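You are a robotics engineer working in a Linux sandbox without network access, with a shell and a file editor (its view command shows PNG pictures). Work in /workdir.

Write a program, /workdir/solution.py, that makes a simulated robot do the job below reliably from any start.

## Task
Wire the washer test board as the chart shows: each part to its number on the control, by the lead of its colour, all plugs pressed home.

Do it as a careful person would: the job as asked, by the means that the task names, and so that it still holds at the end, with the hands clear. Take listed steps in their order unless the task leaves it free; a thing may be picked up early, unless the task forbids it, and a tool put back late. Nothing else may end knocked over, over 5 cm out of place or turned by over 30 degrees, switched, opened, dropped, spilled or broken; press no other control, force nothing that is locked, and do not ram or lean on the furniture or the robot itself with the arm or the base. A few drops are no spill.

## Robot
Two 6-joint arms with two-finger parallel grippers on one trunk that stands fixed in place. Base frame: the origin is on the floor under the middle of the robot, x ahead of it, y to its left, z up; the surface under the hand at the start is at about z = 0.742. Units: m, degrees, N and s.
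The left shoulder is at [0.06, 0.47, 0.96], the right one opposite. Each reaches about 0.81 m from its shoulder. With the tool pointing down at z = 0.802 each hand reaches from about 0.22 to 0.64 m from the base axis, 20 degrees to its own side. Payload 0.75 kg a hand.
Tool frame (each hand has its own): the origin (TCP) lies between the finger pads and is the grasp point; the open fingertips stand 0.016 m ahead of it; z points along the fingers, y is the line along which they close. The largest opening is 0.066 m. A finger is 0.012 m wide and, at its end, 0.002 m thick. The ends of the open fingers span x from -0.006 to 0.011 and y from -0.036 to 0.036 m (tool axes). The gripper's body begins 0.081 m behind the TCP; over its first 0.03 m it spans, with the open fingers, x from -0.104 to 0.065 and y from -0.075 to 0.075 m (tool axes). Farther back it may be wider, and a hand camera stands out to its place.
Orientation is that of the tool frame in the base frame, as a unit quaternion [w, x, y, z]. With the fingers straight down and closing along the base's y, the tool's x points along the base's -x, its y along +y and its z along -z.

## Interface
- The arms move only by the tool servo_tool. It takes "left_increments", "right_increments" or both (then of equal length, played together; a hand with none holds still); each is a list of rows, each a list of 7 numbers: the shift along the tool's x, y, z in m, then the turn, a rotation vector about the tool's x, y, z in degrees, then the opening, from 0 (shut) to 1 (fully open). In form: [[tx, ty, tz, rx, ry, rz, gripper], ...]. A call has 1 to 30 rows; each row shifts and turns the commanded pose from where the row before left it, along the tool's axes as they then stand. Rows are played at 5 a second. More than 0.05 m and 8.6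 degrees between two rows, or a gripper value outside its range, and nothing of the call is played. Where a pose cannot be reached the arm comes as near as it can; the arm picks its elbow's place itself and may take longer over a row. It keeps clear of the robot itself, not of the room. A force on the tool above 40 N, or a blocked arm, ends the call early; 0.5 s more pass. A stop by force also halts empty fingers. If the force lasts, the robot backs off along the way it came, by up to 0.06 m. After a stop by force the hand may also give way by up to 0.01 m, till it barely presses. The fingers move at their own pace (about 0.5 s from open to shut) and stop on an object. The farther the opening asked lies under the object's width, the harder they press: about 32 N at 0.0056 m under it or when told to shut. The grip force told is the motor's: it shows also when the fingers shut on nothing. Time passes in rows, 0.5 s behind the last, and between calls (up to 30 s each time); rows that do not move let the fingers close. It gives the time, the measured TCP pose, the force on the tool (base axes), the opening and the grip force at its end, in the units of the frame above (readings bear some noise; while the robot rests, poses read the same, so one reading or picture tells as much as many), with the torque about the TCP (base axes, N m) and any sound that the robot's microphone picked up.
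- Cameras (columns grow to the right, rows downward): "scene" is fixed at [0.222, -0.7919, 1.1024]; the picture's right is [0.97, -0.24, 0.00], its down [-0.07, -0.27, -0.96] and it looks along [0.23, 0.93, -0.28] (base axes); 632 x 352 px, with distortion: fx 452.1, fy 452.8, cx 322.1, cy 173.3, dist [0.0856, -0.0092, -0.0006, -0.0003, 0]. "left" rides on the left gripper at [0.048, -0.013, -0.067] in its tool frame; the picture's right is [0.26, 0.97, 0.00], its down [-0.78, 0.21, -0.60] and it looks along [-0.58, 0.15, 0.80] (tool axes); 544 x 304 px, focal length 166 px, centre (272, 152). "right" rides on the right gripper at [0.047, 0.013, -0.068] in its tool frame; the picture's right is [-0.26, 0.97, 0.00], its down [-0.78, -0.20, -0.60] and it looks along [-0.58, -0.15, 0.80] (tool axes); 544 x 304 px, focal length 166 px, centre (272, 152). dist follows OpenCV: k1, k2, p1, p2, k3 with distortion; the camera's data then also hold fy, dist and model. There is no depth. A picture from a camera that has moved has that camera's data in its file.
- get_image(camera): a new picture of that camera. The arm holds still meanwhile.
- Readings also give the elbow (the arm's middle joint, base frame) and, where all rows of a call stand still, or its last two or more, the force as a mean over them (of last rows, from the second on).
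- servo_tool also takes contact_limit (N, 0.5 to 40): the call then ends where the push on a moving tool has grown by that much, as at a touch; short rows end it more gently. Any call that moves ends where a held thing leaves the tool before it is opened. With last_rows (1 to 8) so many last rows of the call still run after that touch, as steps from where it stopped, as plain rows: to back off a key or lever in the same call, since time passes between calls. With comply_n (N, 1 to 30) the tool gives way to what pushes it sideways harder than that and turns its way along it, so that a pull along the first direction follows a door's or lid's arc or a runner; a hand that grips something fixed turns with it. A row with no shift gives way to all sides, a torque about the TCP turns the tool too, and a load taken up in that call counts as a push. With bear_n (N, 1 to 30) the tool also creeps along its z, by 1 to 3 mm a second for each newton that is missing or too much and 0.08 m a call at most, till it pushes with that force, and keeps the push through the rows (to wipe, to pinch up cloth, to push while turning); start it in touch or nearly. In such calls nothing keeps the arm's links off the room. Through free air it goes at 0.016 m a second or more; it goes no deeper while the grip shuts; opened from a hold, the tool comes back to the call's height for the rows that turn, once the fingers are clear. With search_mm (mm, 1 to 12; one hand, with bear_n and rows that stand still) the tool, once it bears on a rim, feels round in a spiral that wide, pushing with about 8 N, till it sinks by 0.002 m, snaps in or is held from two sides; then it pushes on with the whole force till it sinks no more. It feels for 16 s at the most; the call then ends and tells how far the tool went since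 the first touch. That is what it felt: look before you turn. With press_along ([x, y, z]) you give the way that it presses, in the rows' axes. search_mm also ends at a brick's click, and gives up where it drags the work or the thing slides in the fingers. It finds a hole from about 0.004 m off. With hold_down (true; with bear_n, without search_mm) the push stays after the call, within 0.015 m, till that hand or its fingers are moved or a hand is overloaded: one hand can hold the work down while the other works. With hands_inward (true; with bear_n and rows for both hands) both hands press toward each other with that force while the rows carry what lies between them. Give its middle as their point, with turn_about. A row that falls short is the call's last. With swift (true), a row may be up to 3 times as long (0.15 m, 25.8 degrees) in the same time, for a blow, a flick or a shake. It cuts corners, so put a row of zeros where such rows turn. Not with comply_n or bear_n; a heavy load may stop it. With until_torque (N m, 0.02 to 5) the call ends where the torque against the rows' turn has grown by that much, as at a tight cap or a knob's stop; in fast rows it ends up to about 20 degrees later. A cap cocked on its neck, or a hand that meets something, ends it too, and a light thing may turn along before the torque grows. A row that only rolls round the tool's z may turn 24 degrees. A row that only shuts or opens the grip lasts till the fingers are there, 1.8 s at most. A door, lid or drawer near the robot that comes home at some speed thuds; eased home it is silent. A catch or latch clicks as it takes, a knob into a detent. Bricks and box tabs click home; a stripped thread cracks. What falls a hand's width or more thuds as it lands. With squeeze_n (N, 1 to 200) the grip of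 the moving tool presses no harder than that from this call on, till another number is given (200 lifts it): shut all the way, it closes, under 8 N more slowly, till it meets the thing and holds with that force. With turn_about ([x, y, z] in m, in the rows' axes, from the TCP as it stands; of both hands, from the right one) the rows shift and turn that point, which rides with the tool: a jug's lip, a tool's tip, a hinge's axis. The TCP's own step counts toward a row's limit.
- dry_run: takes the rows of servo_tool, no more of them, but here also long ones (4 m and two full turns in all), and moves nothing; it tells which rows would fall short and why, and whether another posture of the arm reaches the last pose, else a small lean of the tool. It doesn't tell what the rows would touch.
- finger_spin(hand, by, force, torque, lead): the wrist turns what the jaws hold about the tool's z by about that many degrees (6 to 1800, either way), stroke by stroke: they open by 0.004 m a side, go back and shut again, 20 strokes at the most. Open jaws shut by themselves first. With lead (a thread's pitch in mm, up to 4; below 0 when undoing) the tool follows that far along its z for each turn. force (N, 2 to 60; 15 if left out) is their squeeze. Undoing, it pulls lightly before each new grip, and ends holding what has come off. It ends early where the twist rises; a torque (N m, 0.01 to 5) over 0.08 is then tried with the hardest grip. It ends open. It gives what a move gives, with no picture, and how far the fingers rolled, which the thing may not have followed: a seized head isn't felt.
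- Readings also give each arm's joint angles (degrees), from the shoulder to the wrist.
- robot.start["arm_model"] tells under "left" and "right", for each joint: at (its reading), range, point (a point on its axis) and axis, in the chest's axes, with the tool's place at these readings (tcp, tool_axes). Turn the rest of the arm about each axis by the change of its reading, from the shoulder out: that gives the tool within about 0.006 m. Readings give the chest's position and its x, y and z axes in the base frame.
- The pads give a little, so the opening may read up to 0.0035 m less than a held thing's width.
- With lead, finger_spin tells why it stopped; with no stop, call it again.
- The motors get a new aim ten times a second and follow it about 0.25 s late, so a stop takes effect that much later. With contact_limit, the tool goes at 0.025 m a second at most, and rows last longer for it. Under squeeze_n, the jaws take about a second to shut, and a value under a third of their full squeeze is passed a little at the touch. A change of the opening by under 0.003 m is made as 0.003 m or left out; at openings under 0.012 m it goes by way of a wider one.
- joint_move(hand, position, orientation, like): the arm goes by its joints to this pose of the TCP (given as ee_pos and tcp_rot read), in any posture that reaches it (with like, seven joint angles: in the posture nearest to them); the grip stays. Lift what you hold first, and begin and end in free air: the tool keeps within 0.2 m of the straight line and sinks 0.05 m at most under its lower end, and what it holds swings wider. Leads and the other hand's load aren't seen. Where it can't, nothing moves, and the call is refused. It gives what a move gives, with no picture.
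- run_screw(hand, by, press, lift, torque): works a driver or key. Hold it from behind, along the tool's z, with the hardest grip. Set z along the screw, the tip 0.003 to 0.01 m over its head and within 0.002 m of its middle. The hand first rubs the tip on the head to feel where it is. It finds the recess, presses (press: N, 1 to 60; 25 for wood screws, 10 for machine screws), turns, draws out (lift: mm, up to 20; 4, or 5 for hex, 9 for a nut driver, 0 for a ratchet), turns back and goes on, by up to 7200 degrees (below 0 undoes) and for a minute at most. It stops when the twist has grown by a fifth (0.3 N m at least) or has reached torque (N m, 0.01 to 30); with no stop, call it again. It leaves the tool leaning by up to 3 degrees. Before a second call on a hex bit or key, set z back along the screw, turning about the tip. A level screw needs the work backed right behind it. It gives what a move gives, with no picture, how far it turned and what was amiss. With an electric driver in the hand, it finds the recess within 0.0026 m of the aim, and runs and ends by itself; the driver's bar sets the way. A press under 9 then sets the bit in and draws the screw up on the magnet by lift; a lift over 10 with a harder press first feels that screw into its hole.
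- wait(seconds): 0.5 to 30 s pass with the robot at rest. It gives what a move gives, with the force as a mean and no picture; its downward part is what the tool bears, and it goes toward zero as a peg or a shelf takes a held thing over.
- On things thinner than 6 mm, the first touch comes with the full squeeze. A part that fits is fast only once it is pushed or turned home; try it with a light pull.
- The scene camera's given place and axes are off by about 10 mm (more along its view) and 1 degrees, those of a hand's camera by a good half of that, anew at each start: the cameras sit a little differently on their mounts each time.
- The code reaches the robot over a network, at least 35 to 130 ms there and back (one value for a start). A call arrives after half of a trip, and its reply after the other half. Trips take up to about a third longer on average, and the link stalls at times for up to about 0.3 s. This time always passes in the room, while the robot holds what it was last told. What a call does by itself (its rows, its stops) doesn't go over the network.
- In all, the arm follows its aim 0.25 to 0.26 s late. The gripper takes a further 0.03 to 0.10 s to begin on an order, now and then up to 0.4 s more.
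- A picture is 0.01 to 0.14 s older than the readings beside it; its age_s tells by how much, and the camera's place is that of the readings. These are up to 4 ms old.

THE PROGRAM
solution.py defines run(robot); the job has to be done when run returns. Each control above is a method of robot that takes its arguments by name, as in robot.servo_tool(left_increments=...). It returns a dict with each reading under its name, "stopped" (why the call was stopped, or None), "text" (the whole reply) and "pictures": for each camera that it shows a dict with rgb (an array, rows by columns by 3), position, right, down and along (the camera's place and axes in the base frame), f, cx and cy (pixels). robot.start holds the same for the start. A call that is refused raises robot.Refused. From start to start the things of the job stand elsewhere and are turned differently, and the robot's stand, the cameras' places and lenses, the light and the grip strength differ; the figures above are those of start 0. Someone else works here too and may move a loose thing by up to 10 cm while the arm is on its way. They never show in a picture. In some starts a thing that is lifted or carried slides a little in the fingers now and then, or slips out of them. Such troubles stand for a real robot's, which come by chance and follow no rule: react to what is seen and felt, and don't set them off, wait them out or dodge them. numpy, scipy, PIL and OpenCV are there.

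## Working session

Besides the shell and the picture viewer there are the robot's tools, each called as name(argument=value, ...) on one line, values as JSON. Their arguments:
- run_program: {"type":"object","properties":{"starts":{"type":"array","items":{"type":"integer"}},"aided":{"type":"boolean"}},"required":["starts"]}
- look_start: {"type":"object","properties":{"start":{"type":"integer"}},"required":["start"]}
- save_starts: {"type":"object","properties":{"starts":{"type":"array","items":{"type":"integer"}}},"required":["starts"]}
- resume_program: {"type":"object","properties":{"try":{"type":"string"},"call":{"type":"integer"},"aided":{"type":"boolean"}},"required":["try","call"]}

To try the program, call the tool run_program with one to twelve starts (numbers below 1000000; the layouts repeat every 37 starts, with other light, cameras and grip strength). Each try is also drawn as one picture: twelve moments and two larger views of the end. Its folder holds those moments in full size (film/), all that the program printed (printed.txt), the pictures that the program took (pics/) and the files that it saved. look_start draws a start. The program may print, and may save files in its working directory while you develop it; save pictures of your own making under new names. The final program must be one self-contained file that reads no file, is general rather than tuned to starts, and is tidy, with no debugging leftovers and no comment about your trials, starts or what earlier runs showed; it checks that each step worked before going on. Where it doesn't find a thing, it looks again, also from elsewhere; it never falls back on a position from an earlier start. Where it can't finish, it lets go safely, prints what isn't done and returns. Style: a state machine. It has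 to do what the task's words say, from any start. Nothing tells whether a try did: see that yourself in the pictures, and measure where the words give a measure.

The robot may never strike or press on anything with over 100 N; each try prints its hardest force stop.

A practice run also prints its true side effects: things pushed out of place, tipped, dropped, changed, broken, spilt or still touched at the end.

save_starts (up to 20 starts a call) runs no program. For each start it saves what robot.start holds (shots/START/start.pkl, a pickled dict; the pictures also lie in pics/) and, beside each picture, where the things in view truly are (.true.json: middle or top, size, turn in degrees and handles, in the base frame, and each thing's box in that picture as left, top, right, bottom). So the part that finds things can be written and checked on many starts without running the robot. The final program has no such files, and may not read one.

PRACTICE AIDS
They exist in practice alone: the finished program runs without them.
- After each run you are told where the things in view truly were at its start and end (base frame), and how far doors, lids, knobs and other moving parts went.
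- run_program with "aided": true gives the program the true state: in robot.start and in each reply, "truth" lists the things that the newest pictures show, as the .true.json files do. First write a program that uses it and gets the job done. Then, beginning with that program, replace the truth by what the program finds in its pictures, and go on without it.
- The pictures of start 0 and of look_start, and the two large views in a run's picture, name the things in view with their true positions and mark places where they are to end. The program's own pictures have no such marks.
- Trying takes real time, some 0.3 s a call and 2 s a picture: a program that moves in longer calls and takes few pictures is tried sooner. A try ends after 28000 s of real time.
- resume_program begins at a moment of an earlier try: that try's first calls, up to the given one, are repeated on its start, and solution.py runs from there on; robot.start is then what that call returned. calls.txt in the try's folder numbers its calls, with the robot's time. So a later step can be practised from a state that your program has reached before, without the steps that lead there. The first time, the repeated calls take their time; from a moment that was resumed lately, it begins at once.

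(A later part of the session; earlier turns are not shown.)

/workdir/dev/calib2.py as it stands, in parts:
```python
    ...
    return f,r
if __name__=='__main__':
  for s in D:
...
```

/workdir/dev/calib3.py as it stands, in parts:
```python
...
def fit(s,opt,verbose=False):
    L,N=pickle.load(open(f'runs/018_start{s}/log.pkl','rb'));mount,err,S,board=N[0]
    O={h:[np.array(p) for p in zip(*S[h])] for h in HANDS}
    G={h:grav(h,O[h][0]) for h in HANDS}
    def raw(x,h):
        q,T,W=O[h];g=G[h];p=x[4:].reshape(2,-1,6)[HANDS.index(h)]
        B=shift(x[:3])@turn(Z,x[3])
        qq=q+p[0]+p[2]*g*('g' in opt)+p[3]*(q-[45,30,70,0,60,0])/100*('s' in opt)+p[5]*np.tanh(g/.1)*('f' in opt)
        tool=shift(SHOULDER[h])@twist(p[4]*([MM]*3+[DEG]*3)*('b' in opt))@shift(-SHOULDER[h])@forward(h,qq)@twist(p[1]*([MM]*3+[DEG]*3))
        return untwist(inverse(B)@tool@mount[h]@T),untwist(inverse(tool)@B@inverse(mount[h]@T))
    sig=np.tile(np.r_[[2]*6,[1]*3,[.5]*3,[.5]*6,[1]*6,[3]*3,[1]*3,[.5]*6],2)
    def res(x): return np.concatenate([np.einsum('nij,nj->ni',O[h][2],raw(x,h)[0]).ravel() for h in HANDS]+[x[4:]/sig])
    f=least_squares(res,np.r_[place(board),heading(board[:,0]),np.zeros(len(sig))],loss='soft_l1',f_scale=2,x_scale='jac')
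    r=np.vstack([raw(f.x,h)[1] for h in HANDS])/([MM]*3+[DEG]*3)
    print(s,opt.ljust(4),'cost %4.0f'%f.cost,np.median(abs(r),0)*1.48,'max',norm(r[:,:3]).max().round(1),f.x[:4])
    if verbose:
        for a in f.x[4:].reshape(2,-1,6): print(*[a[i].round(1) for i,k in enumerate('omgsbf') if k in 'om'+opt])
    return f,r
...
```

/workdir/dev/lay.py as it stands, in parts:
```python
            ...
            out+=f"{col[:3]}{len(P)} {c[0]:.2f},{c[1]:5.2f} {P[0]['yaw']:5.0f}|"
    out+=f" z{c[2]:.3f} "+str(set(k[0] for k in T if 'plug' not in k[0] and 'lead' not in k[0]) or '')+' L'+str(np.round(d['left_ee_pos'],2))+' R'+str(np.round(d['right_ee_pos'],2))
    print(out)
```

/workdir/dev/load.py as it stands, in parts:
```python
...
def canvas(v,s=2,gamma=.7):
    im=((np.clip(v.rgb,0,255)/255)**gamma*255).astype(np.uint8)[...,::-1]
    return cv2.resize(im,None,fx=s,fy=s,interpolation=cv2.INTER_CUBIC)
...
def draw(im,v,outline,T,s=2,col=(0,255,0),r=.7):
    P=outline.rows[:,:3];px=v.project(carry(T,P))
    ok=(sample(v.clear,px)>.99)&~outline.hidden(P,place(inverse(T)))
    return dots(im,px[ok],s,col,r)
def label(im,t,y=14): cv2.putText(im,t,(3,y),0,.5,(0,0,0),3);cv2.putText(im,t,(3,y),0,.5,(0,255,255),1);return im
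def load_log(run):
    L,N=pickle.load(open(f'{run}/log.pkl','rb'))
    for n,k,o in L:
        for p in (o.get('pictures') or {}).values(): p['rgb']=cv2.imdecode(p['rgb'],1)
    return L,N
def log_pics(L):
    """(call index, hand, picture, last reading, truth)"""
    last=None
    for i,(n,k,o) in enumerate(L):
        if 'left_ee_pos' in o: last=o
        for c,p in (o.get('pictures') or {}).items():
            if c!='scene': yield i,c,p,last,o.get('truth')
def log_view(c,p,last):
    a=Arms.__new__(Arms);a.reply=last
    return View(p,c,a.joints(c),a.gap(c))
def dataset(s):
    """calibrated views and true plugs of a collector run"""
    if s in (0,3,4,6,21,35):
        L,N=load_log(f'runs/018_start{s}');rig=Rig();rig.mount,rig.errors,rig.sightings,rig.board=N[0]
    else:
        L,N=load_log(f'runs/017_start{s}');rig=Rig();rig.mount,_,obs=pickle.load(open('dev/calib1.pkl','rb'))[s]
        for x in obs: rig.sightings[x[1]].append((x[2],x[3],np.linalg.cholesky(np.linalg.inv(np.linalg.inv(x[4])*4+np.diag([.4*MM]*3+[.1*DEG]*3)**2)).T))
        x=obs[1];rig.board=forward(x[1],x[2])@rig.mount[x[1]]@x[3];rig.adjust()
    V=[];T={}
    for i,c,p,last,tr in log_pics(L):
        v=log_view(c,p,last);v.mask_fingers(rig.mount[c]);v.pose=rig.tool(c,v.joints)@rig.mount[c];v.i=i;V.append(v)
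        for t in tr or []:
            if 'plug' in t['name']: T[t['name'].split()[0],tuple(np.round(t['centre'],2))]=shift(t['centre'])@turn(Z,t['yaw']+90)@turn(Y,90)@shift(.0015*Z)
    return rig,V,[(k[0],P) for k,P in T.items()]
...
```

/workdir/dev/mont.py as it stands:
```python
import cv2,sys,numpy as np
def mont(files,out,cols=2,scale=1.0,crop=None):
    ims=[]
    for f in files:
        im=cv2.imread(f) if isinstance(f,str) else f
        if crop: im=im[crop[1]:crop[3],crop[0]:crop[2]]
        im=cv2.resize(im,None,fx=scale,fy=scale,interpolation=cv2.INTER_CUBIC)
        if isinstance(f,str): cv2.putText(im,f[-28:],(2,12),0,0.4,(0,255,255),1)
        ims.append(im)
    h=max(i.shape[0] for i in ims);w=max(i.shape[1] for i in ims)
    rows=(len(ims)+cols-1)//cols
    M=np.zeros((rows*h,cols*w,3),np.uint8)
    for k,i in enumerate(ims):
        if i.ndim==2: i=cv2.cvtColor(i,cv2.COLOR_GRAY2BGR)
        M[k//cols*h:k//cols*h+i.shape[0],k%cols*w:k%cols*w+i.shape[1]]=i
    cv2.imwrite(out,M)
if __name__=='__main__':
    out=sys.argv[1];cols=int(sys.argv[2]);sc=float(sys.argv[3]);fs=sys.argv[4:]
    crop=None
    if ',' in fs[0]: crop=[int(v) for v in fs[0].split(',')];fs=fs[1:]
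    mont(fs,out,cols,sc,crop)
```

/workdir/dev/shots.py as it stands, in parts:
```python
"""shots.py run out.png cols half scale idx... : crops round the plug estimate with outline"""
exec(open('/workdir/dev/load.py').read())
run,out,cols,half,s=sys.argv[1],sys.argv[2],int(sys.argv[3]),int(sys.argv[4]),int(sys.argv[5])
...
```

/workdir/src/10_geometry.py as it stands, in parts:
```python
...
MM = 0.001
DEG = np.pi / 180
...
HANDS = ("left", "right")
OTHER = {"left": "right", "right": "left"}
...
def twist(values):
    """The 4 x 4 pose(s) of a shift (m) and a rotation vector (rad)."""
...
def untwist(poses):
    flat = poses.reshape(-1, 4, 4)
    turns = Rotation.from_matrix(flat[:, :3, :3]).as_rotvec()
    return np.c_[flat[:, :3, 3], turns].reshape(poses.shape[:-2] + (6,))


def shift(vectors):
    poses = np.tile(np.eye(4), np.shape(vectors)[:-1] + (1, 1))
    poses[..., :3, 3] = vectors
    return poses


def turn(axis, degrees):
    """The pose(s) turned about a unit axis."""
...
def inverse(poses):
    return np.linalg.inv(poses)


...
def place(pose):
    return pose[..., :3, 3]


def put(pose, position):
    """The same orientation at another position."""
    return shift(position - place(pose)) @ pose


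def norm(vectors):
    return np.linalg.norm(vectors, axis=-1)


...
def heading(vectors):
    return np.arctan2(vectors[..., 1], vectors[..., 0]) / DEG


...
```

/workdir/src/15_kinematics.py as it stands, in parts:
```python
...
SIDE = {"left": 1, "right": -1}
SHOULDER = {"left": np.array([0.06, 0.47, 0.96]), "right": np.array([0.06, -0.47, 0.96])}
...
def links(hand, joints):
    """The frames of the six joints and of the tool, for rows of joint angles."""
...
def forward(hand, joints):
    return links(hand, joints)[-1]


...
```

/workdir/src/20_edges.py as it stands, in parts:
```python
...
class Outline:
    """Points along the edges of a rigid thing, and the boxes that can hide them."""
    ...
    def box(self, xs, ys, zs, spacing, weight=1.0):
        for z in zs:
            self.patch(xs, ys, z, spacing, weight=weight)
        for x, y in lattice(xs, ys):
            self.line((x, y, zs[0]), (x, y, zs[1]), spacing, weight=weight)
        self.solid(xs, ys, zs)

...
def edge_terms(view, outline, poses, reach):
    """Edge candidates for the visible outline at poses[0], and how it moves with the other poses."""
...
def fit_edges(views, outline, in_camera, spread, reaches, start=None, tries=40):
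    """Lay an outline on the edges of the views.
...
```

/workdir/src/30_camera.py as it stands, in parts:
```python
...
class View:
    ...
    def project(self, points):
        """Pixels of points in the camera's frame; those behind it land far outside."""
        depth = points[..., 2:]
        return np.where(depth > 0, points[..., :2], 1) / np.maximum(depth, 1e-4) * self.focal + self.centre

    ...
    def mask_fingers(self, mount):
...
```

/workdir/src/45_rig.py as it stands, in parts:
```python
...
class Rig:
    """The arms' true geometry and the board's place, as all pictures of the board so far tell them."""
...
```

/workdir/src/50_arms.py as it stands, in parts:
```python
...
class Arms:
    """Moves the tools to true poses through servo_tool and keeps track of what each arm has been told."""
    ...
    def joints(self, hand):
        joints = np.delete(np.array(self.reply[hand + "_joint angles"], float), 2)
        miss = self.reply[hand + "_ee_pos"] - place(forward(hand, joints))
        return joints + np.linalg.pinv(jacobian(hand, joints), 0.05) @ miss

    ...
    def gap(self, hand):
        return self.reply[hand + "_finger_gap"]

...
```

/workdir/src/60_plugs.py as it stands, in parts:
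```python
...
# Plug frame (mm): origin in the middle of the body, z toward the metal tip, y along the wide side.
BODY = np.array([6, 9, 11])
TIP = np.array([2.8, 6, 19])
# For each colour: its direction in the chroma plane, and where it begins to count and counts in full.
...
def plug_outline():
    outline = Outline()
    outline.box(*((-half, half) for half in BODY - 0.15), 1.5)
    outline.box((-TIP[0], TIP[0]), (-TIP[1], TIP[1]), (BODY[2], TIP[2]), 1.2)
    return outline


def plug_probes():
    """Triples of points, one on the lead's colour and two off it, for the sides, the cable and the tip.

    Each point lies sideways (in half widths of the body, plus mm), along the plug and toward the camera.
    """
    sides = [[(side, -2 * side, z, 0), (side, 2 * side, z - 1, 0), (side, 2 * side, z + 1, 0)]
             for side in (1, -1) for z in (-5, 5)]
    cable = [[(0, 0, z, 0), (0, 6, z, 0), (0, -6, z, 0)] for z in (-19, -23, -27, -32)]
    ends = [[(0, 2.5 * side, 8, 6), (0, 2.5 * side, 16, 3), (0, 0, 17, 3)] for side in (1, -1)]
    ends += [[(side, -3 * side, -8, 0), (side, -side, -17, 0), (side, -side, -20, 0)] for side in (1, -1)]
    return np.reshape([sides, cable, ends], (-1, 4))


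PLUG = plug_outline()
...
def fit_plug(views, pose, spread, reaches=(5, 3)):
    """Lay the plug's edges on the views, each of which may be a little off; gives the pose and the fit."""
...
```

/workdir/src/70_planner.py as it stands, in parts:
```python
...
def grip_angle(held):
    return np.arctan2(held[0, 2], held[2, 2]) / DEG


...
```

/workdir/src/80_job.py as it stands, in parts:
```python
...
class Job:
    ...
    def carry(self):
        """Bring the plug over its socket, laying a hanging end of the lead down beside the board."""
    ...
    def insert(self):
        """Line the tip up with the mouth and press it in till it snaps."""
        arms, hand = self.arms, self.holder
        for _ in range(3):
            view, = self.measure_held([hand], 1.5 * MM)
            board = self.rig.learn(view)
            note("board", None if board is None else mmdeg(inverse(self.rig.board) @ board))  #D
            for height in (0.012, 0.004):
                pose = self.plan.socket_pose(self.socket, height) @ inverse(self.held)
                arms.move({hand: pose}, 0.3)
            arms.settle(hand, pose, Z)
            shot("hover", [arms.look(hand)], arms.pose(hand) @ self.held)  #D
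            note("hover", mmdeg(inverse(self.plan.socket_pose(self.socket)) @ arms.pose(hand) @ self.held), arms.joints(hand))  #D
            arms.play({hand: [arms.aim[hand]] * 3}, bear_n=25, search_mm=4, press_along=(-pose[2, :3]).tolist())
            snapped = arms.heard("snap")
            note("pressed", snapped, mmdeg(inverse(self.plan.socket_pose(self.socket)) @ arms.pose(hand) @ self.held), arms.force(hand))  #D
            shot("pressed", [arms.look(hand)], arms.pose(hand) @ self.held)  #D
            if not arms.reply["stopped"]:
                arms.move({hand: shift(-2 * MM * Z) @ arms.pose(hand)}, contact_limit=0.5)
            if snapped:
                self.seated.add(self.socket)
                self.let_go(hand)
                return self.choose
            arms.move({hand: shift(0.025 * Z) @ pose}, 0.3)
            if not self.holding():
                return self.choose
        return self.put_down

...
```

```bash
cd /workdir && cat > dev/calib4.py <<'EOF'
exec(open('/workdir/dev/load.py').read())
def grav(h,q):
    F=links(h,q);ax=[F[0][...,:3,2]*-SIDE[h],F[1][...,:3,1],F[2][...,:3,1],F[3][...,:3,2]*-SIDE[h],F[4][...,:3,1],F[5][...,:3,2]*-SIDE[h]]
    com=place(F[6]@shift([-.01,0,-.11]))
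    out=[]
    for i in range(6):
        t=0
        for k,p,m in ((2,place(F[2]),.9),(3,place(F[3]),.6),(6,com,.8)):
            if i<k: t=t+m*(np.cross(p-place(F[i]),-Z*9.81)*ax[i]).sum(-1)
        out.append(t)
    return np.stack(out,-1)
def data(run):
    L,N=load_log(run);D={h:[] for h in HANDS};seg={h:0 for h in HANDS};was={h:False for h in HANDS};prev={}
    for i,(n,k,o) in enumerate(L):
        if 'left_ee_pos' not in o: continue
        a=Arms.__new__(Arms);a.reply=o
        for h in HANDS:
            q=a.joints(h);pq,pd=prev.get(h,(q,np.zeros(6)));d=np.clip(pd+(q-pq)/1.0,-1,1);prev[h]=(q,d)
            now=9<a.gap(h)/MM<18
            if now and (not was[h] or 'bear_n' in k): seg[h]=i
            was[h]=now
            if not now or 9<a.gap(OTHER[h])/MM<22 or 'bear_n' in k or 'contact_limit' in k: continue
            P=[t for t in o['truth'] if 'plug' in t['name'] and norm(np.array(t['centre'])-o[h+'_ee_pos'])<.05]
            if P:
                t=min(P,key=lambda t:norm(np.array(t['centre'])-o[h+'_ee_pos']))
                D[h].append((i,seg[h],q,np.array(t['centre']),t['tilt'],t['yaw'],d))
    st=pickle.loads([n for n in N if n[0]=='state'][-1][3])['rig']
    return D,st
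def fit(D,st,opt):
    O={h:[np.array(p) for p in zip(*st['sightings'][h])] for h in HANDS}
    A={h:[np.array(p) for p in zip(*D[h])] for h in HANDS}
    segs={h:sorted(set(A[h][1])) for h in HANDS};ns=sum(map(len,segs.values()))
    def tool(x,h,q):
        p=x[6:78].reshape(2,-1,6)[HANDS.index(h)];g=grav(h,q)
        qq=q+p[0]+p[2]*g*('g' in opt)+p[3]*(q-[45,30,70,0,60,0])/100*('s' in opt)+p[5]*np.tanh(g/.1)*('f' in opt)
        return shift(SHOULDER[h])@twist(p[4]*([MM]*3+[DEG]*3)*('b' in opt))@shift(-SHOULDER[h])@forward(h,qq)@twist(p[1]*([MM]*3+[DEG]*3))
    def raw(x,h):
        q,T,W=O[h];B=shift(x[:3])@twist(np.r_[0,0,0,x[4:6]*DEG,0])@turn(Z,x[3])
        H=x[78:].reshape(-1,2)[(0 if h=='left' else len(segs['left'])):][np.searchsorted(segs[h],A[h][1])]
        loc=(inverse(tool(x,h,A[h][2]))@np.c_[A[h][3],np.ones(len(H))][...,None])[:,:3,0]/MM
        return untwist(inverse(B)@tool(x,h,q)@st['mount'][h]@T),loc-np.c_[H[:,0],0*H[:,0],H[:,1]]
    sig=np.tile(np.r_[[2]*6,[1]*3,[.5]*3,[.5]*6,[1]*6,[3]*3,[1]*3,[.5]*6],2)
    def res(x):
        R=[raw(x,h) for h in HANDS]
        return np.concatenate([np.einsum('nij,nj->ni',O[h][2],r[0]).ravel() for h,r in zip(HANDS,R)]+[r[1].ravel()/.5 for r in R]+[x[6:78]/sig,x[4:6]/1])
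    f=least_squares(res,np.r_[place(st['board']),heading(st['board'][:,0]),np.zeros(2+len(sig)),np.tile([3,11],ns)],loss='soft_l1',f_scale=2,x_scale='jac',max_nfev=40)
    r=np.vstack([raw(f.x,h)[1] for h in HANDS])
    print(opt.ljust(4),'cost %4.0f'%f.cost,np.median(abs(r),0)*1.48,'max',norm(r).max().round(1),f.x[:6])
    return f,A,tool,raw
if __name__=='__main__':
  for s in (0,3):
    D,st=data(f'runs/019_start{s}')
    for opt in ('','b','g','f','s','gf','bg','bf','bgfs'):
        f,A,tool,raw=fit(D,st,opt)
        if opt in ('gf','bgfs'):
            for a in f.x[6:78].reshape(2,-1,6): print('   ',*[k+str(a[i].round(1)) for i,k in enumerate('omgsbf') if k in 'om'+opt])
EOF
time python3 dev/calib4.py
```

```text
     cost  327 [0.479 0.546 0.447] max 4.6 [0.392 0.072 0.788 5.337 0.105 0.098]
b    cost  113 [0.258 0.346 0.218] max 3.9 [ 0.392  0.072  0.787  5.231  0.018 -0.119]
g    cost  274 [0.31  0.492 0.506] max 4.6 [0.392 0.072 0.788 5.31  0.113 0.059]
f    cost  299 [0.403 0.461 0.444] max 4.3 [0.392 0.072 0.788 5.246 0.071 0.111]
s    cost  286 [0.364 0.418 0.396] max 4.4 [0.392 0.072 0.787 5.358 0.047 0.072]
gf   cost  269 [0.293 0.512 0.488] max 4.5 [0.392 0.072 0.788 5.302 0.149 0.066]
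    o[ 0.2  0.7 -0.9 -0.6  1.1  1.6] m[-0.5  0.1 -0.4  0.2  0.  -0.1] g[ 0.  -0.   0.   0.3  0.2  0. ] f[ 0.   0.  -0.1 -0.1 -0.   0.3]
    o[ 0.4 -0.3  0.6 -1.1 -1.  -0.8] m[ 0.   0.   0.6 -0.2 -0.5 -0.1] g[ 0.   0.  -0.  -0.1  0.9 -0. ] f[ 0.  -0.   0.   0.  -0.1 -0.2]
bg   cost  111 [0.255 0.333 0.2  ] max 3.9 [ 0.392  0.072  0.787  5.237 -0.003 -0.13 ]
bf   cost  112 [0.236 0.345 0.204] max 3.9 [ 0.392  0.072  0.787  5.222  0.032 -0.135]
bgfs cost  104 [0.219 0.316 0.181] max 3.9 [ 0.393  0.072  0.787  5.242 -0.013 -0.123]
    o[ 0.1 -0.3 -0.3 -0.7  1.1  1.6] m[ 0.   0.1 -0.1  0.2 -0.1 -0.1] g[ 0.   0.  -0.   0.3 -0.1 -0. ] s[ 0.2 -0.3  0.2 -0.1 -0.   0. ] b[ 2.  -1.5 -1.6  0.1  0.  -0. ] f[ 0.  -0.  -0.  -0.2 -0.  -0.3]
    o[ 0.2  0.2  0.7 -0.9 -1.  -0.9] m[-0.1  0.   0.1 -0.2 -0.4 -0.1] g[ 0.   0.  -0.  -0.3  0.1 -0. ] s[ 0.1 -0.2  0.  -0.2 -0.1 -0. ] b[-1.2  1.3 -0.   0.1 -0.7  0.1] f[-0.   0.   0.   0.  -0.  -0.2]
     cost  480 [0.392 0.812 0.468] max 4.9 [ 0.395  0.045  0.777 -1.961  0.176 -0.201]
b    cost   98 [0.207 0.294 0.212] max 1.0 [ 0.394  0.044  0.777 -1.498  0.001 -0.18 ]
g    cost  372 [0.412 0.648 0.392] max 3.4 [ 0.395  0.045  0.777 -1.891  0.189 -0.14 ]
f    cost  438 [0.416 0.612 0.426] max 4.9 [ 0.395  0.045  0.777 -1.782  0.136 -0.245]
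s    cost  237 [0.198 0.579 0.339] max 3.1 [ 0.395  0.045  0.777 -1.844  0.184 -0.083]
gf   cost  339 [0.364 0.661 0.366] max 3.2 [ 0.395  0.045  0.777 -1.756  0.16  -0.234]
    o[-0.2 -1.5  1.4  1.6 -2.3  2.3] m[ 0.4  0.3 -0.9  0.3 -0.4 -0.1] g[-0.   0.1 -0.1 -1.1 -0.4 -0.1] f[-0.  -0.1  0.1  0.4  0.2 -1.3]
    o[-1.2  0.6 -0.9  2.3  1.6  1. ] m[-0.6 -0.1  0.  -0.3 -0.1  0.1] g[ 0.  -0.   0.1 -0.4 -0.1  0. ] f[ 0.   0.  -0.1  0.  -0.2  0.3]
bg   cost   97 [0.239 0.272 0.212] max 1.0 [ 0.394  0.044  0.777 -1.507  0.006 -0.189]
bf   cost   97 [0.204 0.26  0.192] max 1.1 [ 0.394  0.044  0.777 -1.495 -0.007 -0.191]
bgfs cost   85 [0.163 0.224 0.178] max 1.1 [ 0.394  0.044  0.777 -1.529  0.049 -0.215]
    o[-0.5  0.1  0.1  1.9 -2.3  2.1] m[-0.1 -0.1  0.   0.2 -0.2 -0.1] g[ 0.  -0.   0.1  0.2  0.1 -0. ] s[ 0.2  0.6  0.   0.1 -0.4  0. ] b[-6.   1.2  0.5 -0.1 -0.1  0.1] f[-0.   0.   0.  -0.  -0.1 -0.4]
    o[-0.5  0.2 -0.5  2.2  1.7  1.2] m[-0.2  0.   0.5 -0.2 -0.3  0.1] g[ 0.   0.   0.  -0.3  0.1 -0. ] s[-0.2 -0.4  0.2  0.  -0.   0. ] b[ 4.2 -2.9  0.1  0.2 -0.  -0.1] f[ 0.   0.  -0.   0.1 -0.  -0.1]
real	2m10.787s
user	2m46.710s
sys	0m0.251s
```

```bash
cd /workdir && cat > dev/calib5.py <<'EOF'
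__name__='x';exec(open('/workdir/dev/calib4.py').read())
for s in (0,3):
    run=f'runs/019_start{s}';D,st=data(run);f,A,tool,raw=fit(D,st,'b')
    for a in f.x[6:78].reshape(2,-1,6): print('   ',*[k+str(a[i].round(1)) for i,k in enumerate('omgsbf') if k in 'omb'])
    L,N=load_log(run);pics={i:(c,p,last,tr) for i,c,p,last,tr in log_pics(L)}
    rig=Rig();out=[]
    for n in N:
        if n[0]=='state':
            d=pickle.loads(n[3]);vars(rig).update(d['rig'])
            if n[1]=='choose' and n[2]<50:
                for h in HANDS: print('  run',rig.errors[h][0].round(1),(rig.errors[h][2]/([MM]*3+[DEG]*3)).round(1),(rig.errors[h][1]/([MM]*3+[DEG]*3)).round(1))
        if n[0]=='shot' and n[1]=='held':
            i=n[2];c,p,last,tr=pics[i];a=Arms.__new__(Arms);a.reply=last
            H=[h for h in HANDS if 9<a.gap(h)/MM<18]
            if len(H)!=1: continue
            h=H[0];P=[t for t in tr if 'plug' in t['name'] and norm(np.array(t['centre'])-last[h+'_ee_pos'])<.05]
            if not P: continue
            t=min(P,key=lambda t:norm(np.array(t['centre'])-last[h+'_ee_pos']))
            T=tool(f.x,h,a.joints(h));loc=carry(inverse(T),np.array([t['centre']]))[0]/MM
            est=inverse(rig.tool(h,a.joints(h)))@n[4]@n[3]
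            # grip angle from tilt
            g=grip_angle(est)+np.arange(-20,20,.25);ax=(T@turn(Y,g))[:,:3,2];tilt=np.arccos(-ax[:,2])/DEG
            k=np.argmin(abs(tilt-t['tilt']));slope=abs(np.gradient(tilt,g)[k])
            o=OTHER[h];rel=inverse(inverse(T)@tool(f.x,o,a.joints(o)))@inverse(rig.tool(h,a.joints(h)))@rig.tool(o,a.joints(o))
            out.append((i,c,h,loc,g[k],slope,inverse(tool(f.x,c,a.joints(c)))@T))
            if c==h: print(i,h[0],'true',loc.round(1),'%.0f(%.1f)'%(g[k],slope),'est',(place(est@shift(-1.5*MM*Z))/MM).round(1),'%.0f'%grip_angle(est),'interarm',(untwist(rel)/([MM]*3+[DEG]*3)).round(1) if norm(np.subtract(last['left_ee_pos'],last['right_ee_pos']))<.12 else '')
    pickle.dump((out,st['mount'],f.x),open(f'dev/held{s}.pkl','wb'))
EOF
time python3 dev/calib5.py
```

```text
b    cost  113 [0.258 0.346 0.218] max 3.9 [ 0.392  0.072  0.787  5.231  0.018 -0.119]
    o[ 0.2  0.1 -0.4 -0.7  1.   1.7] m[-0.2  0.1 -0.2  0.2 -0.1 -0.1] b[ 1.6 -0.8 -1.1  0.  -0.  -0. ]
    o[ 0.2  0.5  0.5 -0.9 -1.1 -0.9] m[-0.2  0.1  0.1 -0.2 -0.3 -0.1] b[-1.4  0.7  0.2  0.1 -0.8  0.1]
  run [-0.  -0.1 -0.2 -0.6  1.   1.7] [-0.1  0.  -0.1  0.2 -0.1 -0.1] [ 0.1 -1.  -0.7  0.2  0.1  0. ]
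  run [ 0.4  0.4  0.4 -0.9 -1.1 -0.8] [-0.5  0.2 -0.2 -0.2 -0.2 -0. ] [-0.1  1.   0.7  0.  -0.6  0.2]
61 r true [ 5.  -0.5 19.1] 83(1.0) est [ 4.9  0.  14.4] 79 interarm 
66 r true [ 4.1 -0.2 19. ] 84(0.6) est [ 4.   0.  19.3] 85 interarm [-0.2  0.2  0.3 -0.   0.1 -0. ]
73 l true [-4.5 -0.  19.6] 135(0.6) est [-5.3 -0.  18.9] 129 interarm [-0.2  0.2  0.4  0.1  0.  -0. ]
80 r true [ 4.2 -0.2 11.4] 23(0.7) est [ 1.9 -0.1 13.3] 32 interarm [ 0.1  0.1  0.5 -0.1  0.  -0.1]
88 r true [ 4.2 -0.  11.6] 24(1.0) est [ 1.9 -0.2 13.4] 30 interarm 
114 r true [ 5.   0.4 16.2] 79(1.0) est [ 6.   0.2 11.3] 74 interarm 
122 r true [ 4.4 -0.2 16.9] 79(0.9) est [ 3.5  0.3 15.3] 80 interarm [ 0.2 -0.3  0.5 -0.  -0.1 -0. ]
153 r true [ 5.1  0.  11.4] 71(1.0) est [ 5.7 -0.2  9.3] 73 interarm 
160 r true [ 5.2  0.5 11.7] 70(1.0) est [ 3.8 -0.  15.4] 77 interarm [ 0.3 -0.3  0.5 -0.  -0.1 -0. ]
167 l true [-0.6 -0.  22.6] 141(1.0) est [-1.1  0.4 20.2] 134 interarm [-0.5 -0.3  0.4  0.1 -0.1 -0. ]
175 r true [ 5.4  0.2 11.1] 30(1.0) est [ 4.4 -0.7 14. ] 41 interarm [ 0.5 -0.3  0.5 -0.  -0.1 -0. ]
182 r true [ 5.2 -0.3 11.7] 51(1.0) est [ 4.3 -0.5 13.9] 43 interarm 
190 r true [ 4.1 -0.3  9.4] 46(1.0) est [ 3.8 -1.  12.3] 45 interarm 
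200 r true [ 3.1 -0.2  7.8] 49(1.0) est [ 2.2 -1.4 10.7] 46 interarm 
226 r true [10.8  0.1 21.9] -107(1.0) est [13.7  0.2 17.9] -114 interarm 
232 r true [10.1 -0.2 21.5] -107(0.7) est [13.2  0.2 19.1] -113 interarm [-0.1 -0.2  1.2 -0.1 -0.1 -0.1]
237 l true [ 7.6  0.4 13.5] 37(0.7) est [ 7.5 -0.  11.1] 37 interarm [ 0.4  0.1  1.1 -0.1  0.1 -0.1]
248 l true [ 7.4  0.1 13.4] 37(0.2) est [ 7.7 -0.2  9.5] 43 interarm 
271 l true [ 3.  -0.  20.3] 80(1.0) est [ 4.8 -0.  12.3] 77 interarm 
281 l true [ 3.2  0.2 20.4] 89(0.1) est [ 3.1  0.  14.3] 69 interarm [ 0.4  0.1  0.6 -0.1 -0.1  0. ]
293 r true [-6.5  0.1 17.5] 116(0.0) est [-7.1  0.1 17.7] 136 interarm [ 0.2  0.2  0.1 -0.   0.   0.1]
338 l true [ 4.9 -0.4 17.8] 74(1.0) est [ 6.  -0.2 12. ] 75 interarm 
344 l true [ 4.4 -0.5 18.2] 73(0.6) est [ 6.  -0.5 11.5] 74 interarm [-0.   0.4  0.8 -0.1 -0.1  0. ]
352 r true [-8.8 -0.6 14.2] 136(0.6) est [-3.  -0.2 16.8] 130 interarm [-0.2  0.3  0.5  0.1 -0.1  0. ]
b    cost   98 [0.207 0.294 0.212] max 1.0 [ 0.394  0.044  0.777 -1.498  0.001 -0.18 ]
    o[-0.5  0.1  0.1  1.9 -2.2  2.1] m[-0.  -0.1 -0.4  0.2 -0.2 -0.1] b[-6.9  1.8  0.5 -0.1 -0.1  0.1]
    o[-0.5  0.2 -0.2  2.2  1.6  1.2] m[-0.2  0.1  0.2 -0.2 -0.2  0.1] b[ 5.  -2.4 -0.2  0.3 -0.  -0.1]
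  run [ 0.   0.1  0.1  1.8 -2.3  2. ] [ 0.1  0.2 -0.4  0.3 -0.1 -0.1] [-0.2  0.8  0.2 -0.1  0.  -0. ]
  run [-1.  -0.  -0.   2.2  1.6  1.2] [-0.1 -0.   0.2 -0.2 -0.2  0. ] [ 0.2 -0.8 -0.2  0.2  0.3 -0.4]
61 r true [ 5.8  0.3 15.5] 80(1.0) est [ 6.8  0.  10.7] 76 interarm 
66 r true [ 6.4  0.3 16.1] 80(0.8) est [ 6.2 -0.1 15.2] 82 interarm [ 0.4  1.   1.1  0.  -0.1  0.3]
74 l true [-5.3  0.2 18.8] 137(0.8) est [-6.8 -0.1 20.1] 134 interarm [-0.5  0.4  1.2 -0.2 -0.1  0.2]
82 r true [ 4.7  0.1 15.1] 27(0.8) est [ 3.8 -0.1 13. ] 31 interarm [ 0.4  0.9  1.3  0.1 -0.1  0.2]
91 r true [ 5.2 -0.  15.6] 28(1.0) est [ 3.1 -0.1 14.4] 33 interarm 
99 r true [ 4.5  0.1 13.9] 30(1.0) est [ 3.2 -0.1 15. ] 36 interarm 
122 r true [ 5.4 -0.3 16.3] 73(1.0) est [ 6.   0.1 11.8] 75 interarm 
132 r true [ 4.6  0.1 16.3] 75(0.3) est [ 4.8  0.  15.9] 73 interarm [-0.1  0.1  1.1  0.2  0.1  0.1]
141 l true [-4.6  0.2 19.8] 131(0.3) est [-5.3  0.  19.7] 135 interarm [ 0.4 -1.2  0.8 -0.2 -0.3  0. ]
149 r true [ 4.8 -0.2 13.9] 30(1.0) est [ 3.8  0.1 13.6] 31 interarm [-0.   0.4  1.3  0.3  0.2  0.2]
158 r true [ 5.5 -0.3 13.6] 30(1.0) est [ 4.1  0.  12.1] 35 interarm 
168 r true [ 5.1 -0.2 12.6] 33(1.0) est [ 4.   0.  12.1] 40 interarm 
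191 r true [10.2 -0.1 21.3] -107(1.0) est [13.9  0.  16.7] -111 interarm 
197 r true [10.6 -0.  21.1] -110(0.0) est [13.3  0.3 17.9] -114 interarm [-1.1  1.1  1.  -0.   0.2  0.2]
205 l true [ 7.5  0.1 11.9] 30(0.0) est [ 2.1 -0.1 14.3] 29 interarm [ 0.  -1.   1.5  0.1 -0.2  0.2]
214 l true [ 7.5  0.2 11.7] 25(1.0) est [ 1.5 -0.1 15.8] 29 interarm 
223 l true [ 6.7 -0.3 10.3] 40(1.0) est [ 1.2  0.2 16.4] 29 interarm 
232 l true [ 7.  -0.5  9.3] 42(1.0) est [ 0.9  0.2 16.6] 30 interarm 
257 l true [ 3.5  0.  15.7] 84(1.0) est [ 3.8 -0.  11.8] 79 interarm 
262 l true [ 3.9  0.1 16. ] 83(0.6) est [ 3.2 -0.1 16.3] 85 interarm [-0.5  0.3  0.5 -0.1 -0.1  0.1]
271 r true [-4.  -0.2 19.8] 136(0.6) est [-4.5 -0.1 21.4] 134 interarm [ 0.4  0.8  0.9  0.1 -0.1  0.2]
278 l true [ 5.3  0.1 15.1] 26(0.6) est [ 4.6 -0.3 12.4] 29 interarm [-0.4  0.4  0.8 -0.2 -0.1  0.1]
287 l true [ 5.5  0.2 14.7] 33(1.0) est [ 5.1 -0.4 11.8] 29 interarm 
311 l true [ 8.  -0.2 15.6] 97(0.9) est [ 7.5 -0.1 12.2] 92 interarm 
318 l true [ 7.5 -0.5 16.3] 107(0.1) est [ 6.4 -0.2 15.7] 99 interarm [-0.5  0.4  0.7  0.  -0.1  0.1]
329 r true [-5.2  0.2 18.1] 127(0.1) est [-6.4  0.1 20. ] 134 interarm [ 0.4  0.4  0.7  0.  -0.1  0.2]
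335 l true [ 3.6 -0.1 15.2] 32(0.1) est [ 3.1 -0.2 12.6] 29 interarm [-0.3  0.3  0.7 -0.  -0.1  0.1]
342 l true [ 4.1 -0.1 15.7] 24(1.0) est [ 3.4 -0.3 12.7] 28 interarm 
real	0m17.928s
user	0m22.057s
sys	0m0.181s
```

```bash
cd /workdir && cat > dev/heldset.py <<'EOF'
exec(open('/workdir/dev/load.py').read())
def heldset():
    """(tag, view with pose in holder's tool frame, true plug pose in that frame, own?, slope)"""
    R=[]
    for s in (0,3):
        out,mount,x=pickle.load(open(f'/workdir/dev/held{s}.pkl','rb'));L,N=load_log(f'/workdir/runs/019_start{s}');pics={i:(c,p,last) for i,c,p,last,tr in log_pics(L)}
        for i,c,h,loc,g,slope,T in out:
            v=log_view(*pics[i]);v.mask_fingers(mount[c]);v.pose=inverse(T)@mount[c]
            roll=90 if pics[i][2][h+'_finger_gap']<.014 else 0
            R.append((f'{s}:{i}',v,shift(loc*MM*[1,0,1])@turn(Y,g)@turn(Z,roll)@shift(1.5*MM*Z),c==h,slope))
    return R
def crop(v,T,half,s,tag,outl=None,more=()):
    im=canvas(v,s);draw(im,v,outl or PLUG,T,s,(255,0,255),.6)
    for M in more: draw(im,v,outl or PLUG,M,s,(0,255,255),.6)
    c=v.project(place(T)[None])[0];x0=int(np.clip(c[0]-half,0,544-2*half));y0=int(np.clip(c[1]-half,0,304-2*half))
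    return label(im[y0*s:(y0+2*half)*s,x0*s:(x0+2*half)*s].copy(),tag)
def sheet(ims,cols,out):
    while len(ims)%cols: ims.append(ims[0]*0)
    cv2.imwrite(out,np.vstack([np.hstack(ims[k:k+cols]) for k in range(0,len(ims),cols)]))
EOF
python3 - <<'EOF'
exec(open('/workdir/dev/heldset.py').read())
R=heldset()
pick=['0:61','0:114','0:271','3:61','3:257','3:191','3:91','3:158','3:287','3:342','0:65','3:65']
sheet([crop(v,inverse(v.pose)@P,40,4,t) for t,v,P,own,sl in R if t in pick],4,'/workdir/view/a.png')
EOF
```

```text
(no output)
```

View /workdir/view/a.png

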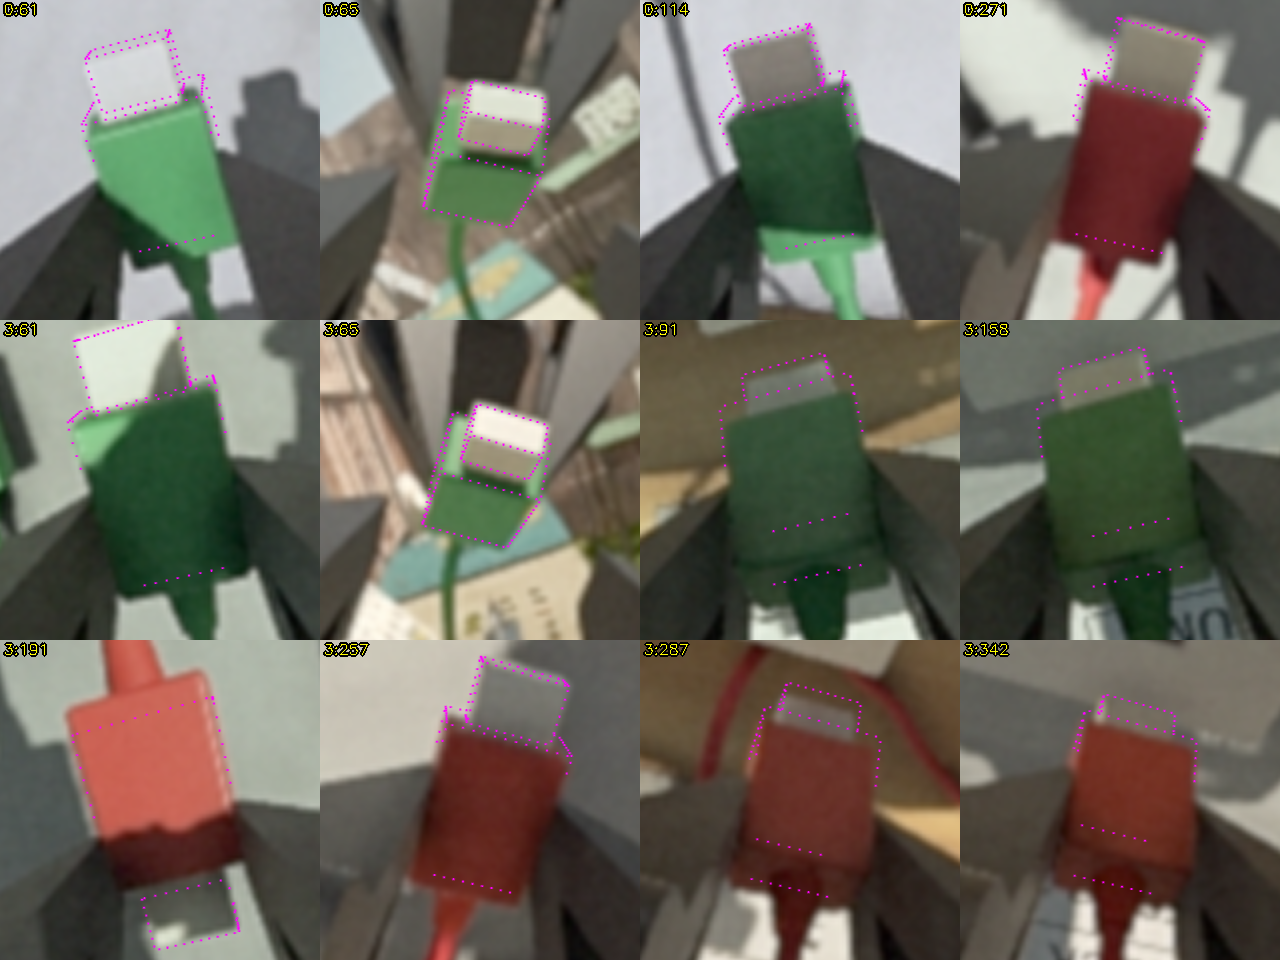

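```bash
cd /workdir && cat > dev/t_dims.py <<'EOF'
exec(open('/workdir/dev/heldset.py').read())
R=[r for r in heldset() if r[4]>.55 and r[0] not in('0:352','0:351','0:175','0:174')]
def model(d):
    o=Outline();o.box((-d[0],d[0]),(-d[1],d[1]),(d[2],d[3]),1.5);o.box((-d[4],d[4]),(-d[5],d[5]),(d[3],d[6]),1.2);return o
d=np.array([6,9,-14,10,2.8,6,19.])
def score(d,Ps):
    o=model(d);tot=0
    for (t,v,_,own,sl),P in zip(R,Ps):
        e=edge_terms(v,o,(inverse(v.pose)@P)[None].repeat(2,0),3)
        if e: tot+=((e[3]*np.exp(-.5*(e[2]/.7)**2)).max(1)*e[1]).sum()
    return tot
for it in range(3):
    o=model(d);Ps=[];vals=[]
    for t,v,P,own,sl in R:
        f=fit_edges([v],o,lambda v,x:inverse(v.pose)@P@twist(x),np.diag([.35*MM]*3+[.7*DEG]*3),(3,3));Ps.append(P@twist(f.values));vals.append(np.r_[f.values/([MM]*3+[DEG]*3),f.share,own])
    vals=np.array(vals);print('mean own',vals[vals[:,-1]>0].mean(0),'other',vals[vals[:,-1]==0].mean(0))
    for k in range(7):
        ds=np.arange(-.8,.81,.2);sc=[score(d+np.eye(7)[k]*x,Ps) for x in ds];d[k]+=ds[np.argmax(sc)]
    print(d,max(sc))
EOF
time python3 dev/t_dims.py
```

```text
mean own [-0.183 -0.012  0.013 -0.07  -0.107 -0.013  0.605  1.   ] other [-0.002 -0.069  0.046 -0.041  0.014  0.144  0.685  0.   ]
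[  5.6   8.8 -13.8  10.    3.    6.   19. ] 2703.772040006956
mean own [-0.107 -0.01   0.039 -0.055 -0.22   0.016  0.652  1.   ] other [-0.093 -0.068  0.015 -0.036  0.21   0.101  0.711  0.   ]
[  5.6   8.8 -13.6  10.    3.    6.   19. ] 2755.3183002543556
mean own [-0.086 -0.016  0.002 -0.049 -0.204  0.013  0.659  1.   ] other [-0.099 -0.066 -0.011 -0.041  0.21   0.1    0.714  0.   ]
[  5.6   8.8 -13.6  10.    3.    6.   19. ] 2760.3499467780216
real	0m10.332s
user	0m10.031s
sys	0m0.333s
```

```bash
cd /workdir && python3 - <<'EOF'
import re
p='src/60_plugs.py';s=open(p).read()
s=s.replace("BODY = np.array([6, 9, 11])","BODY = np.array([6, 9, 12])").replace("TIP = np.array([2.8, 6, 19])","TIP = np.array([3, 6, 21])").replace("BODY - 0.15","BODY - 0.25")
s=s.replace("for z in (-19, -23, -27, -32)","for z in (-18, -22, -26, -31)").replace("(0, 2.5 * side, 8, 6), (0, 2.5 * side, 16, 3), (0, 0, 17, 3)","(0, 2.5 * side, 9, 6), (0, 2.5 * side, 18, 3), (0, 0, 19, 3)").replace("(side, -3 * side, -8, 0), (side, -side, -17, 0), (side, -side, -20, 0)","(side, -3 * side, -8.5, 0), (side, -side, -16.5, 0), (side, -side, -19, 0)")
open(p,'w').write(s)
for p in ('dev/heldset.py','dev/load.py','dev/calib5.py'):
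    s=open(p).read().replace("shift(1.5*MM*Z)","shift(-.5*MM*Z)").replace("shift(.0015*Z)","shift(-.0005*Z)").replace("shift(-1.5*MM*Z)","shift(.5*MM*Z)");open(p,'w').write(s)
EOF
cat > dev/t_held.py <<'EOF'
exec(open('/workdir/dev/heldset.py').read())
R=heldset();rg=np.random.default_rng(0)
def est(views,held,doubt,unmask):
    free=np.abs(held[1,:3])<.5
    spread=np.r_[np.where(free,doubt,.3*MM),np.where(free,.5*DEG,doubt*40)]
    return fit_plug(views,held,spread,(10,4,3))
for unmask in (0,1):
  E=[]
  for t,v,P,own,sl in R:
    if not own: continue
    if unmask: v.clear[3:-3,3:-3]=1
    row=[]
    for k in range(6):
        d=rg.normal(size=3)*[2.5,2.5,6]*(k>0)
        H=shift(place(P)+[d[0]*MM,0,d[1]*MM])@turn(Y,d[2])@put(P,0*X)
        Q,f=est([v],H,3*MM,unmask)
        row.append(np.r_[(place(Q)-place(P))[::2]/MM,grip_angle(Q)-grip_angle(P),f.share])
    row=np.array(row);E.append(row)
    if unmask: print(t,'%.0f(%.1f)'%(grip_angle(P),sl),row[0].round(1),'worst',row[np.argmax(norm(row[:,:2]))].round(2))
  E=np.vstack(E);print('unmask',unmask,'median',np.median(E,0),'mad',np.median(abs(E-np.median(E,0)),0)*1.48,'bad',(norm(E[:,:2])>2.5).mean())
EOF
python3 dev/t_held.py
```

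```text
unmask 0 median [-0.104  0.524 -0.446  0.706] mad [0.594 0.992 3.043 0.077] bad 0.11858974358974358
0:61 83(1.0) [-1.   1.1 -0.1  0.6] worst [-11.64   0.7   -1.3    0.4 ]
0:66 84(0.6) [ 0.1  1.  -1.5  0.6] worst [-7.63  1.53  8.35  0.43]
0:73 135(0.6) [ 0.3  0.6 -0.7  0.7] worst [-4.24 -3.7  -2.05  0.51]
0:80 23(0.7) [-0.1  0.7  0.   0.8] worst [-0.18  0.91  0.12  0.79]
0:88 24(1.0) [-0.1  0.4 -2.8  0.7] worst [-0.21  0.66 -2.54  0.67]
0:114 79(1.0) [-0.7  0.9 -6.8  0.7] worst [-0.84  1.29 -6.21  0.67]
0:122 79(0.9) [ 0.1  0.4 -3.2  0.7] worst [-9.34 -1.69  6.23  0.36]
0:153 71(1.0) [-0.2  1.1  0.5  0.6] worst [-1.33  1.31 -8.01  0.59]
0:160 70(1.0) [-0.2  0.9  0.6  0.7] worst [-0.17  1.09  0.54  0.67]
0:167 141(1.0) [ 0.1  0.  -0.7  0.6] worst [ 1.68  2.2  10.9   0.59]
0:175 30(1.0) [-2.1  4.3  2.3  0.7] worst [-2.1   4.49  2.47  0.69]
0:182 51(1.0) [ -0.4   0.2 -20.    0.6] worst [-1.95 -1.19  2.9   0.43]
0:190 46(1.0) [ 0.   0.  -5.9  0.7] worst [ 0.01  0.24 -5.57  0.65]
0:200 49(1.0) [-0.5  0.7  0.8  0.6] worst [-0.91  2.12  2.45  0.64]
0:226 -107(1.0) [-0.5  0.1  1.   0.7] worst [-0.59  0.11  1.35  0.74]
0:232 -107(0.7) [0.3 0.4 0.  0.7] worst [0.27 0.44 0.2  0.72]
0:237 37(0.7) [ 0.2  0.6 -1.1  0.6] worst [-7.04  1.1   5.62  0.37]
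0:248 37(0.2) [-0.   1.   1.6  0.6] worst [ 0.59 -1.98 21.18  0.51]
0:271 80(1.0) [ 0.1  0.5 -4.3  0.7] worst [ 0.12  0.69 -4.46  0.66]
0:281 89(0.1) [ 0.1  0.4 -9.1  0.7] worst [  8.81   2.69 -10.84   0.47]
0:293 116(0.0) [-2.  -0.1 14.4  0.6] worst [-2.1  -3.09 -6.7   0.51]
0:338 74(1.0) [-0.2  1.8  0.5  0.6] worst [-0.18  2.38  0.79  0.64]
0:344 73(0.6) [0.6 0.6 0.7 0.7] worst [0.68 0.98 2.44 0.67]
0:352 136(0.6) [-1.1  0.7 -1.3  0.7] worst [-1.99  1.59 -1.64  0.69]
3:61 80(1.0) [0.1 1.4 0.7 0.7] worst [0.13 1.51 0.8  0.67]
3:66 80(0.8) [ 0.   0.3 -3.8  0.7] worst [0.08 0.45 0.97 0.74]
3:74 137(0.8) [-0.6  1.1 -1.3  0.7] worst [-0.81  1.58 -1.32  0.69]
3:82 27(0.8) [-0.7  0.9 -0.4  0.7] worst [ 1.44  4.91 20.24  0.62]
3:91 28(1.0) [-1.  -0.1 -1.3  0.6] worst [-1.16 -0.07 -1.25  0.64]
3:99 30(1.0) [ 0.   0.9 -1.6  0.7] worst [ 0.12  1.12 -1.72  0.66]
3:122 73(1.0) [-0.5  0.6 -4.3  0.7] worst [-0.12  1.2   0.87  0.67]
3:132 75(0.3) [ 0.9 -0.5 -3.9  0.7] worst [ 1.22 -0.24 -0.15  0.65]
3:141 131(0.3) [ 0.5 -0.3  5.2  0.6] worst [ 1.03 -0.88  5.49  0.61]
3:149 30(1.0) [-0.4  0.9  1.1  0.7] worst [-0.41  1.14  1.18  0.68]
3:158 30(1.0) [-1.1  1.6  0.6  0.7] worst [-1.02  1.78  0.75  0.67]
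3:168 33(1.0) [-0.5  0.9  3.   0.7] worst [-0.58  0.93  3.05  0.69]
3:191 -107(1.0) [0.5 0.  2.7 0.8] worst [0.69 0.17 3.14 0.76]
3:197 -110(0.0) [-1.2  2.6  2.4  0.8] worst [-1.15  2.77  2.75  0.76]
3:205 30(0.0) [-0.  -1.2  2.9  0.7] worst [ 0.17 -1.59  2.42  0.67]
3:214 25(1.0) [-1.   0.8 11.1  0.6] worst [  2.81  -0.31 -21.86   0.5 ]
3:223 40(1.0) [-0.2  1.5  1.7  0.6] worst [-0.17  1.67  1.79  0.56]
3:232 42(1.0) [-0.4  1.9  2.9  0.6] worst [-4.89 -9.47 10.32  0.43]
3:257 84(1.0) [ 0.1  1.  -1.8  0.6] worst [-0.01  1.36 -0.86  0.6 ]
3:262 83(0.6) [-0.2  0.  -3.7  0.7] worst [-0.38  0.07 -3.68  0.66]
3:271 136(0.6) [-0.1  0.9 -0.6  0.7] worst [-0.3   1.34 -0.74  0.73]
3:278 26(0.6) [ 0.1 -0.1 -1.   0.7] worst [-0.2   0.4  -0.65  0.71]
3:287 33(1.0) [-0.5  1.4 -8.5  0.6] worst [-0.55  1.62 -8.46  0.63]
3:311 97(0.9) [-0.8  1.4 -0.7  0.6] worst [-5.25  1.95 -0.95  0.41]
3:318 107(0.1) [ -0.4   0.9 -12.1   0.6] worst [-10.47   2.24  -4.41   0.35]
3:329 127(0.1) [-0.1  0.2  8.9  0.8] worst [1.64 0.08 1.16 0.57]
3:335 32(0.1) [ 0.4  0.  -8.   0.7] worst [ 0.58 -0.12 -8.    0.68]
3:342 24(1.0) [-0.4  0.5 -1.1  0.6] worst [-0.52  1.04 -0.81  0.57]
unmask 1 median [-0.167  0.716 -0.7    0.661] mad [0.489 0.743 3.11  0.058] bad 0.08974358974358974
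```

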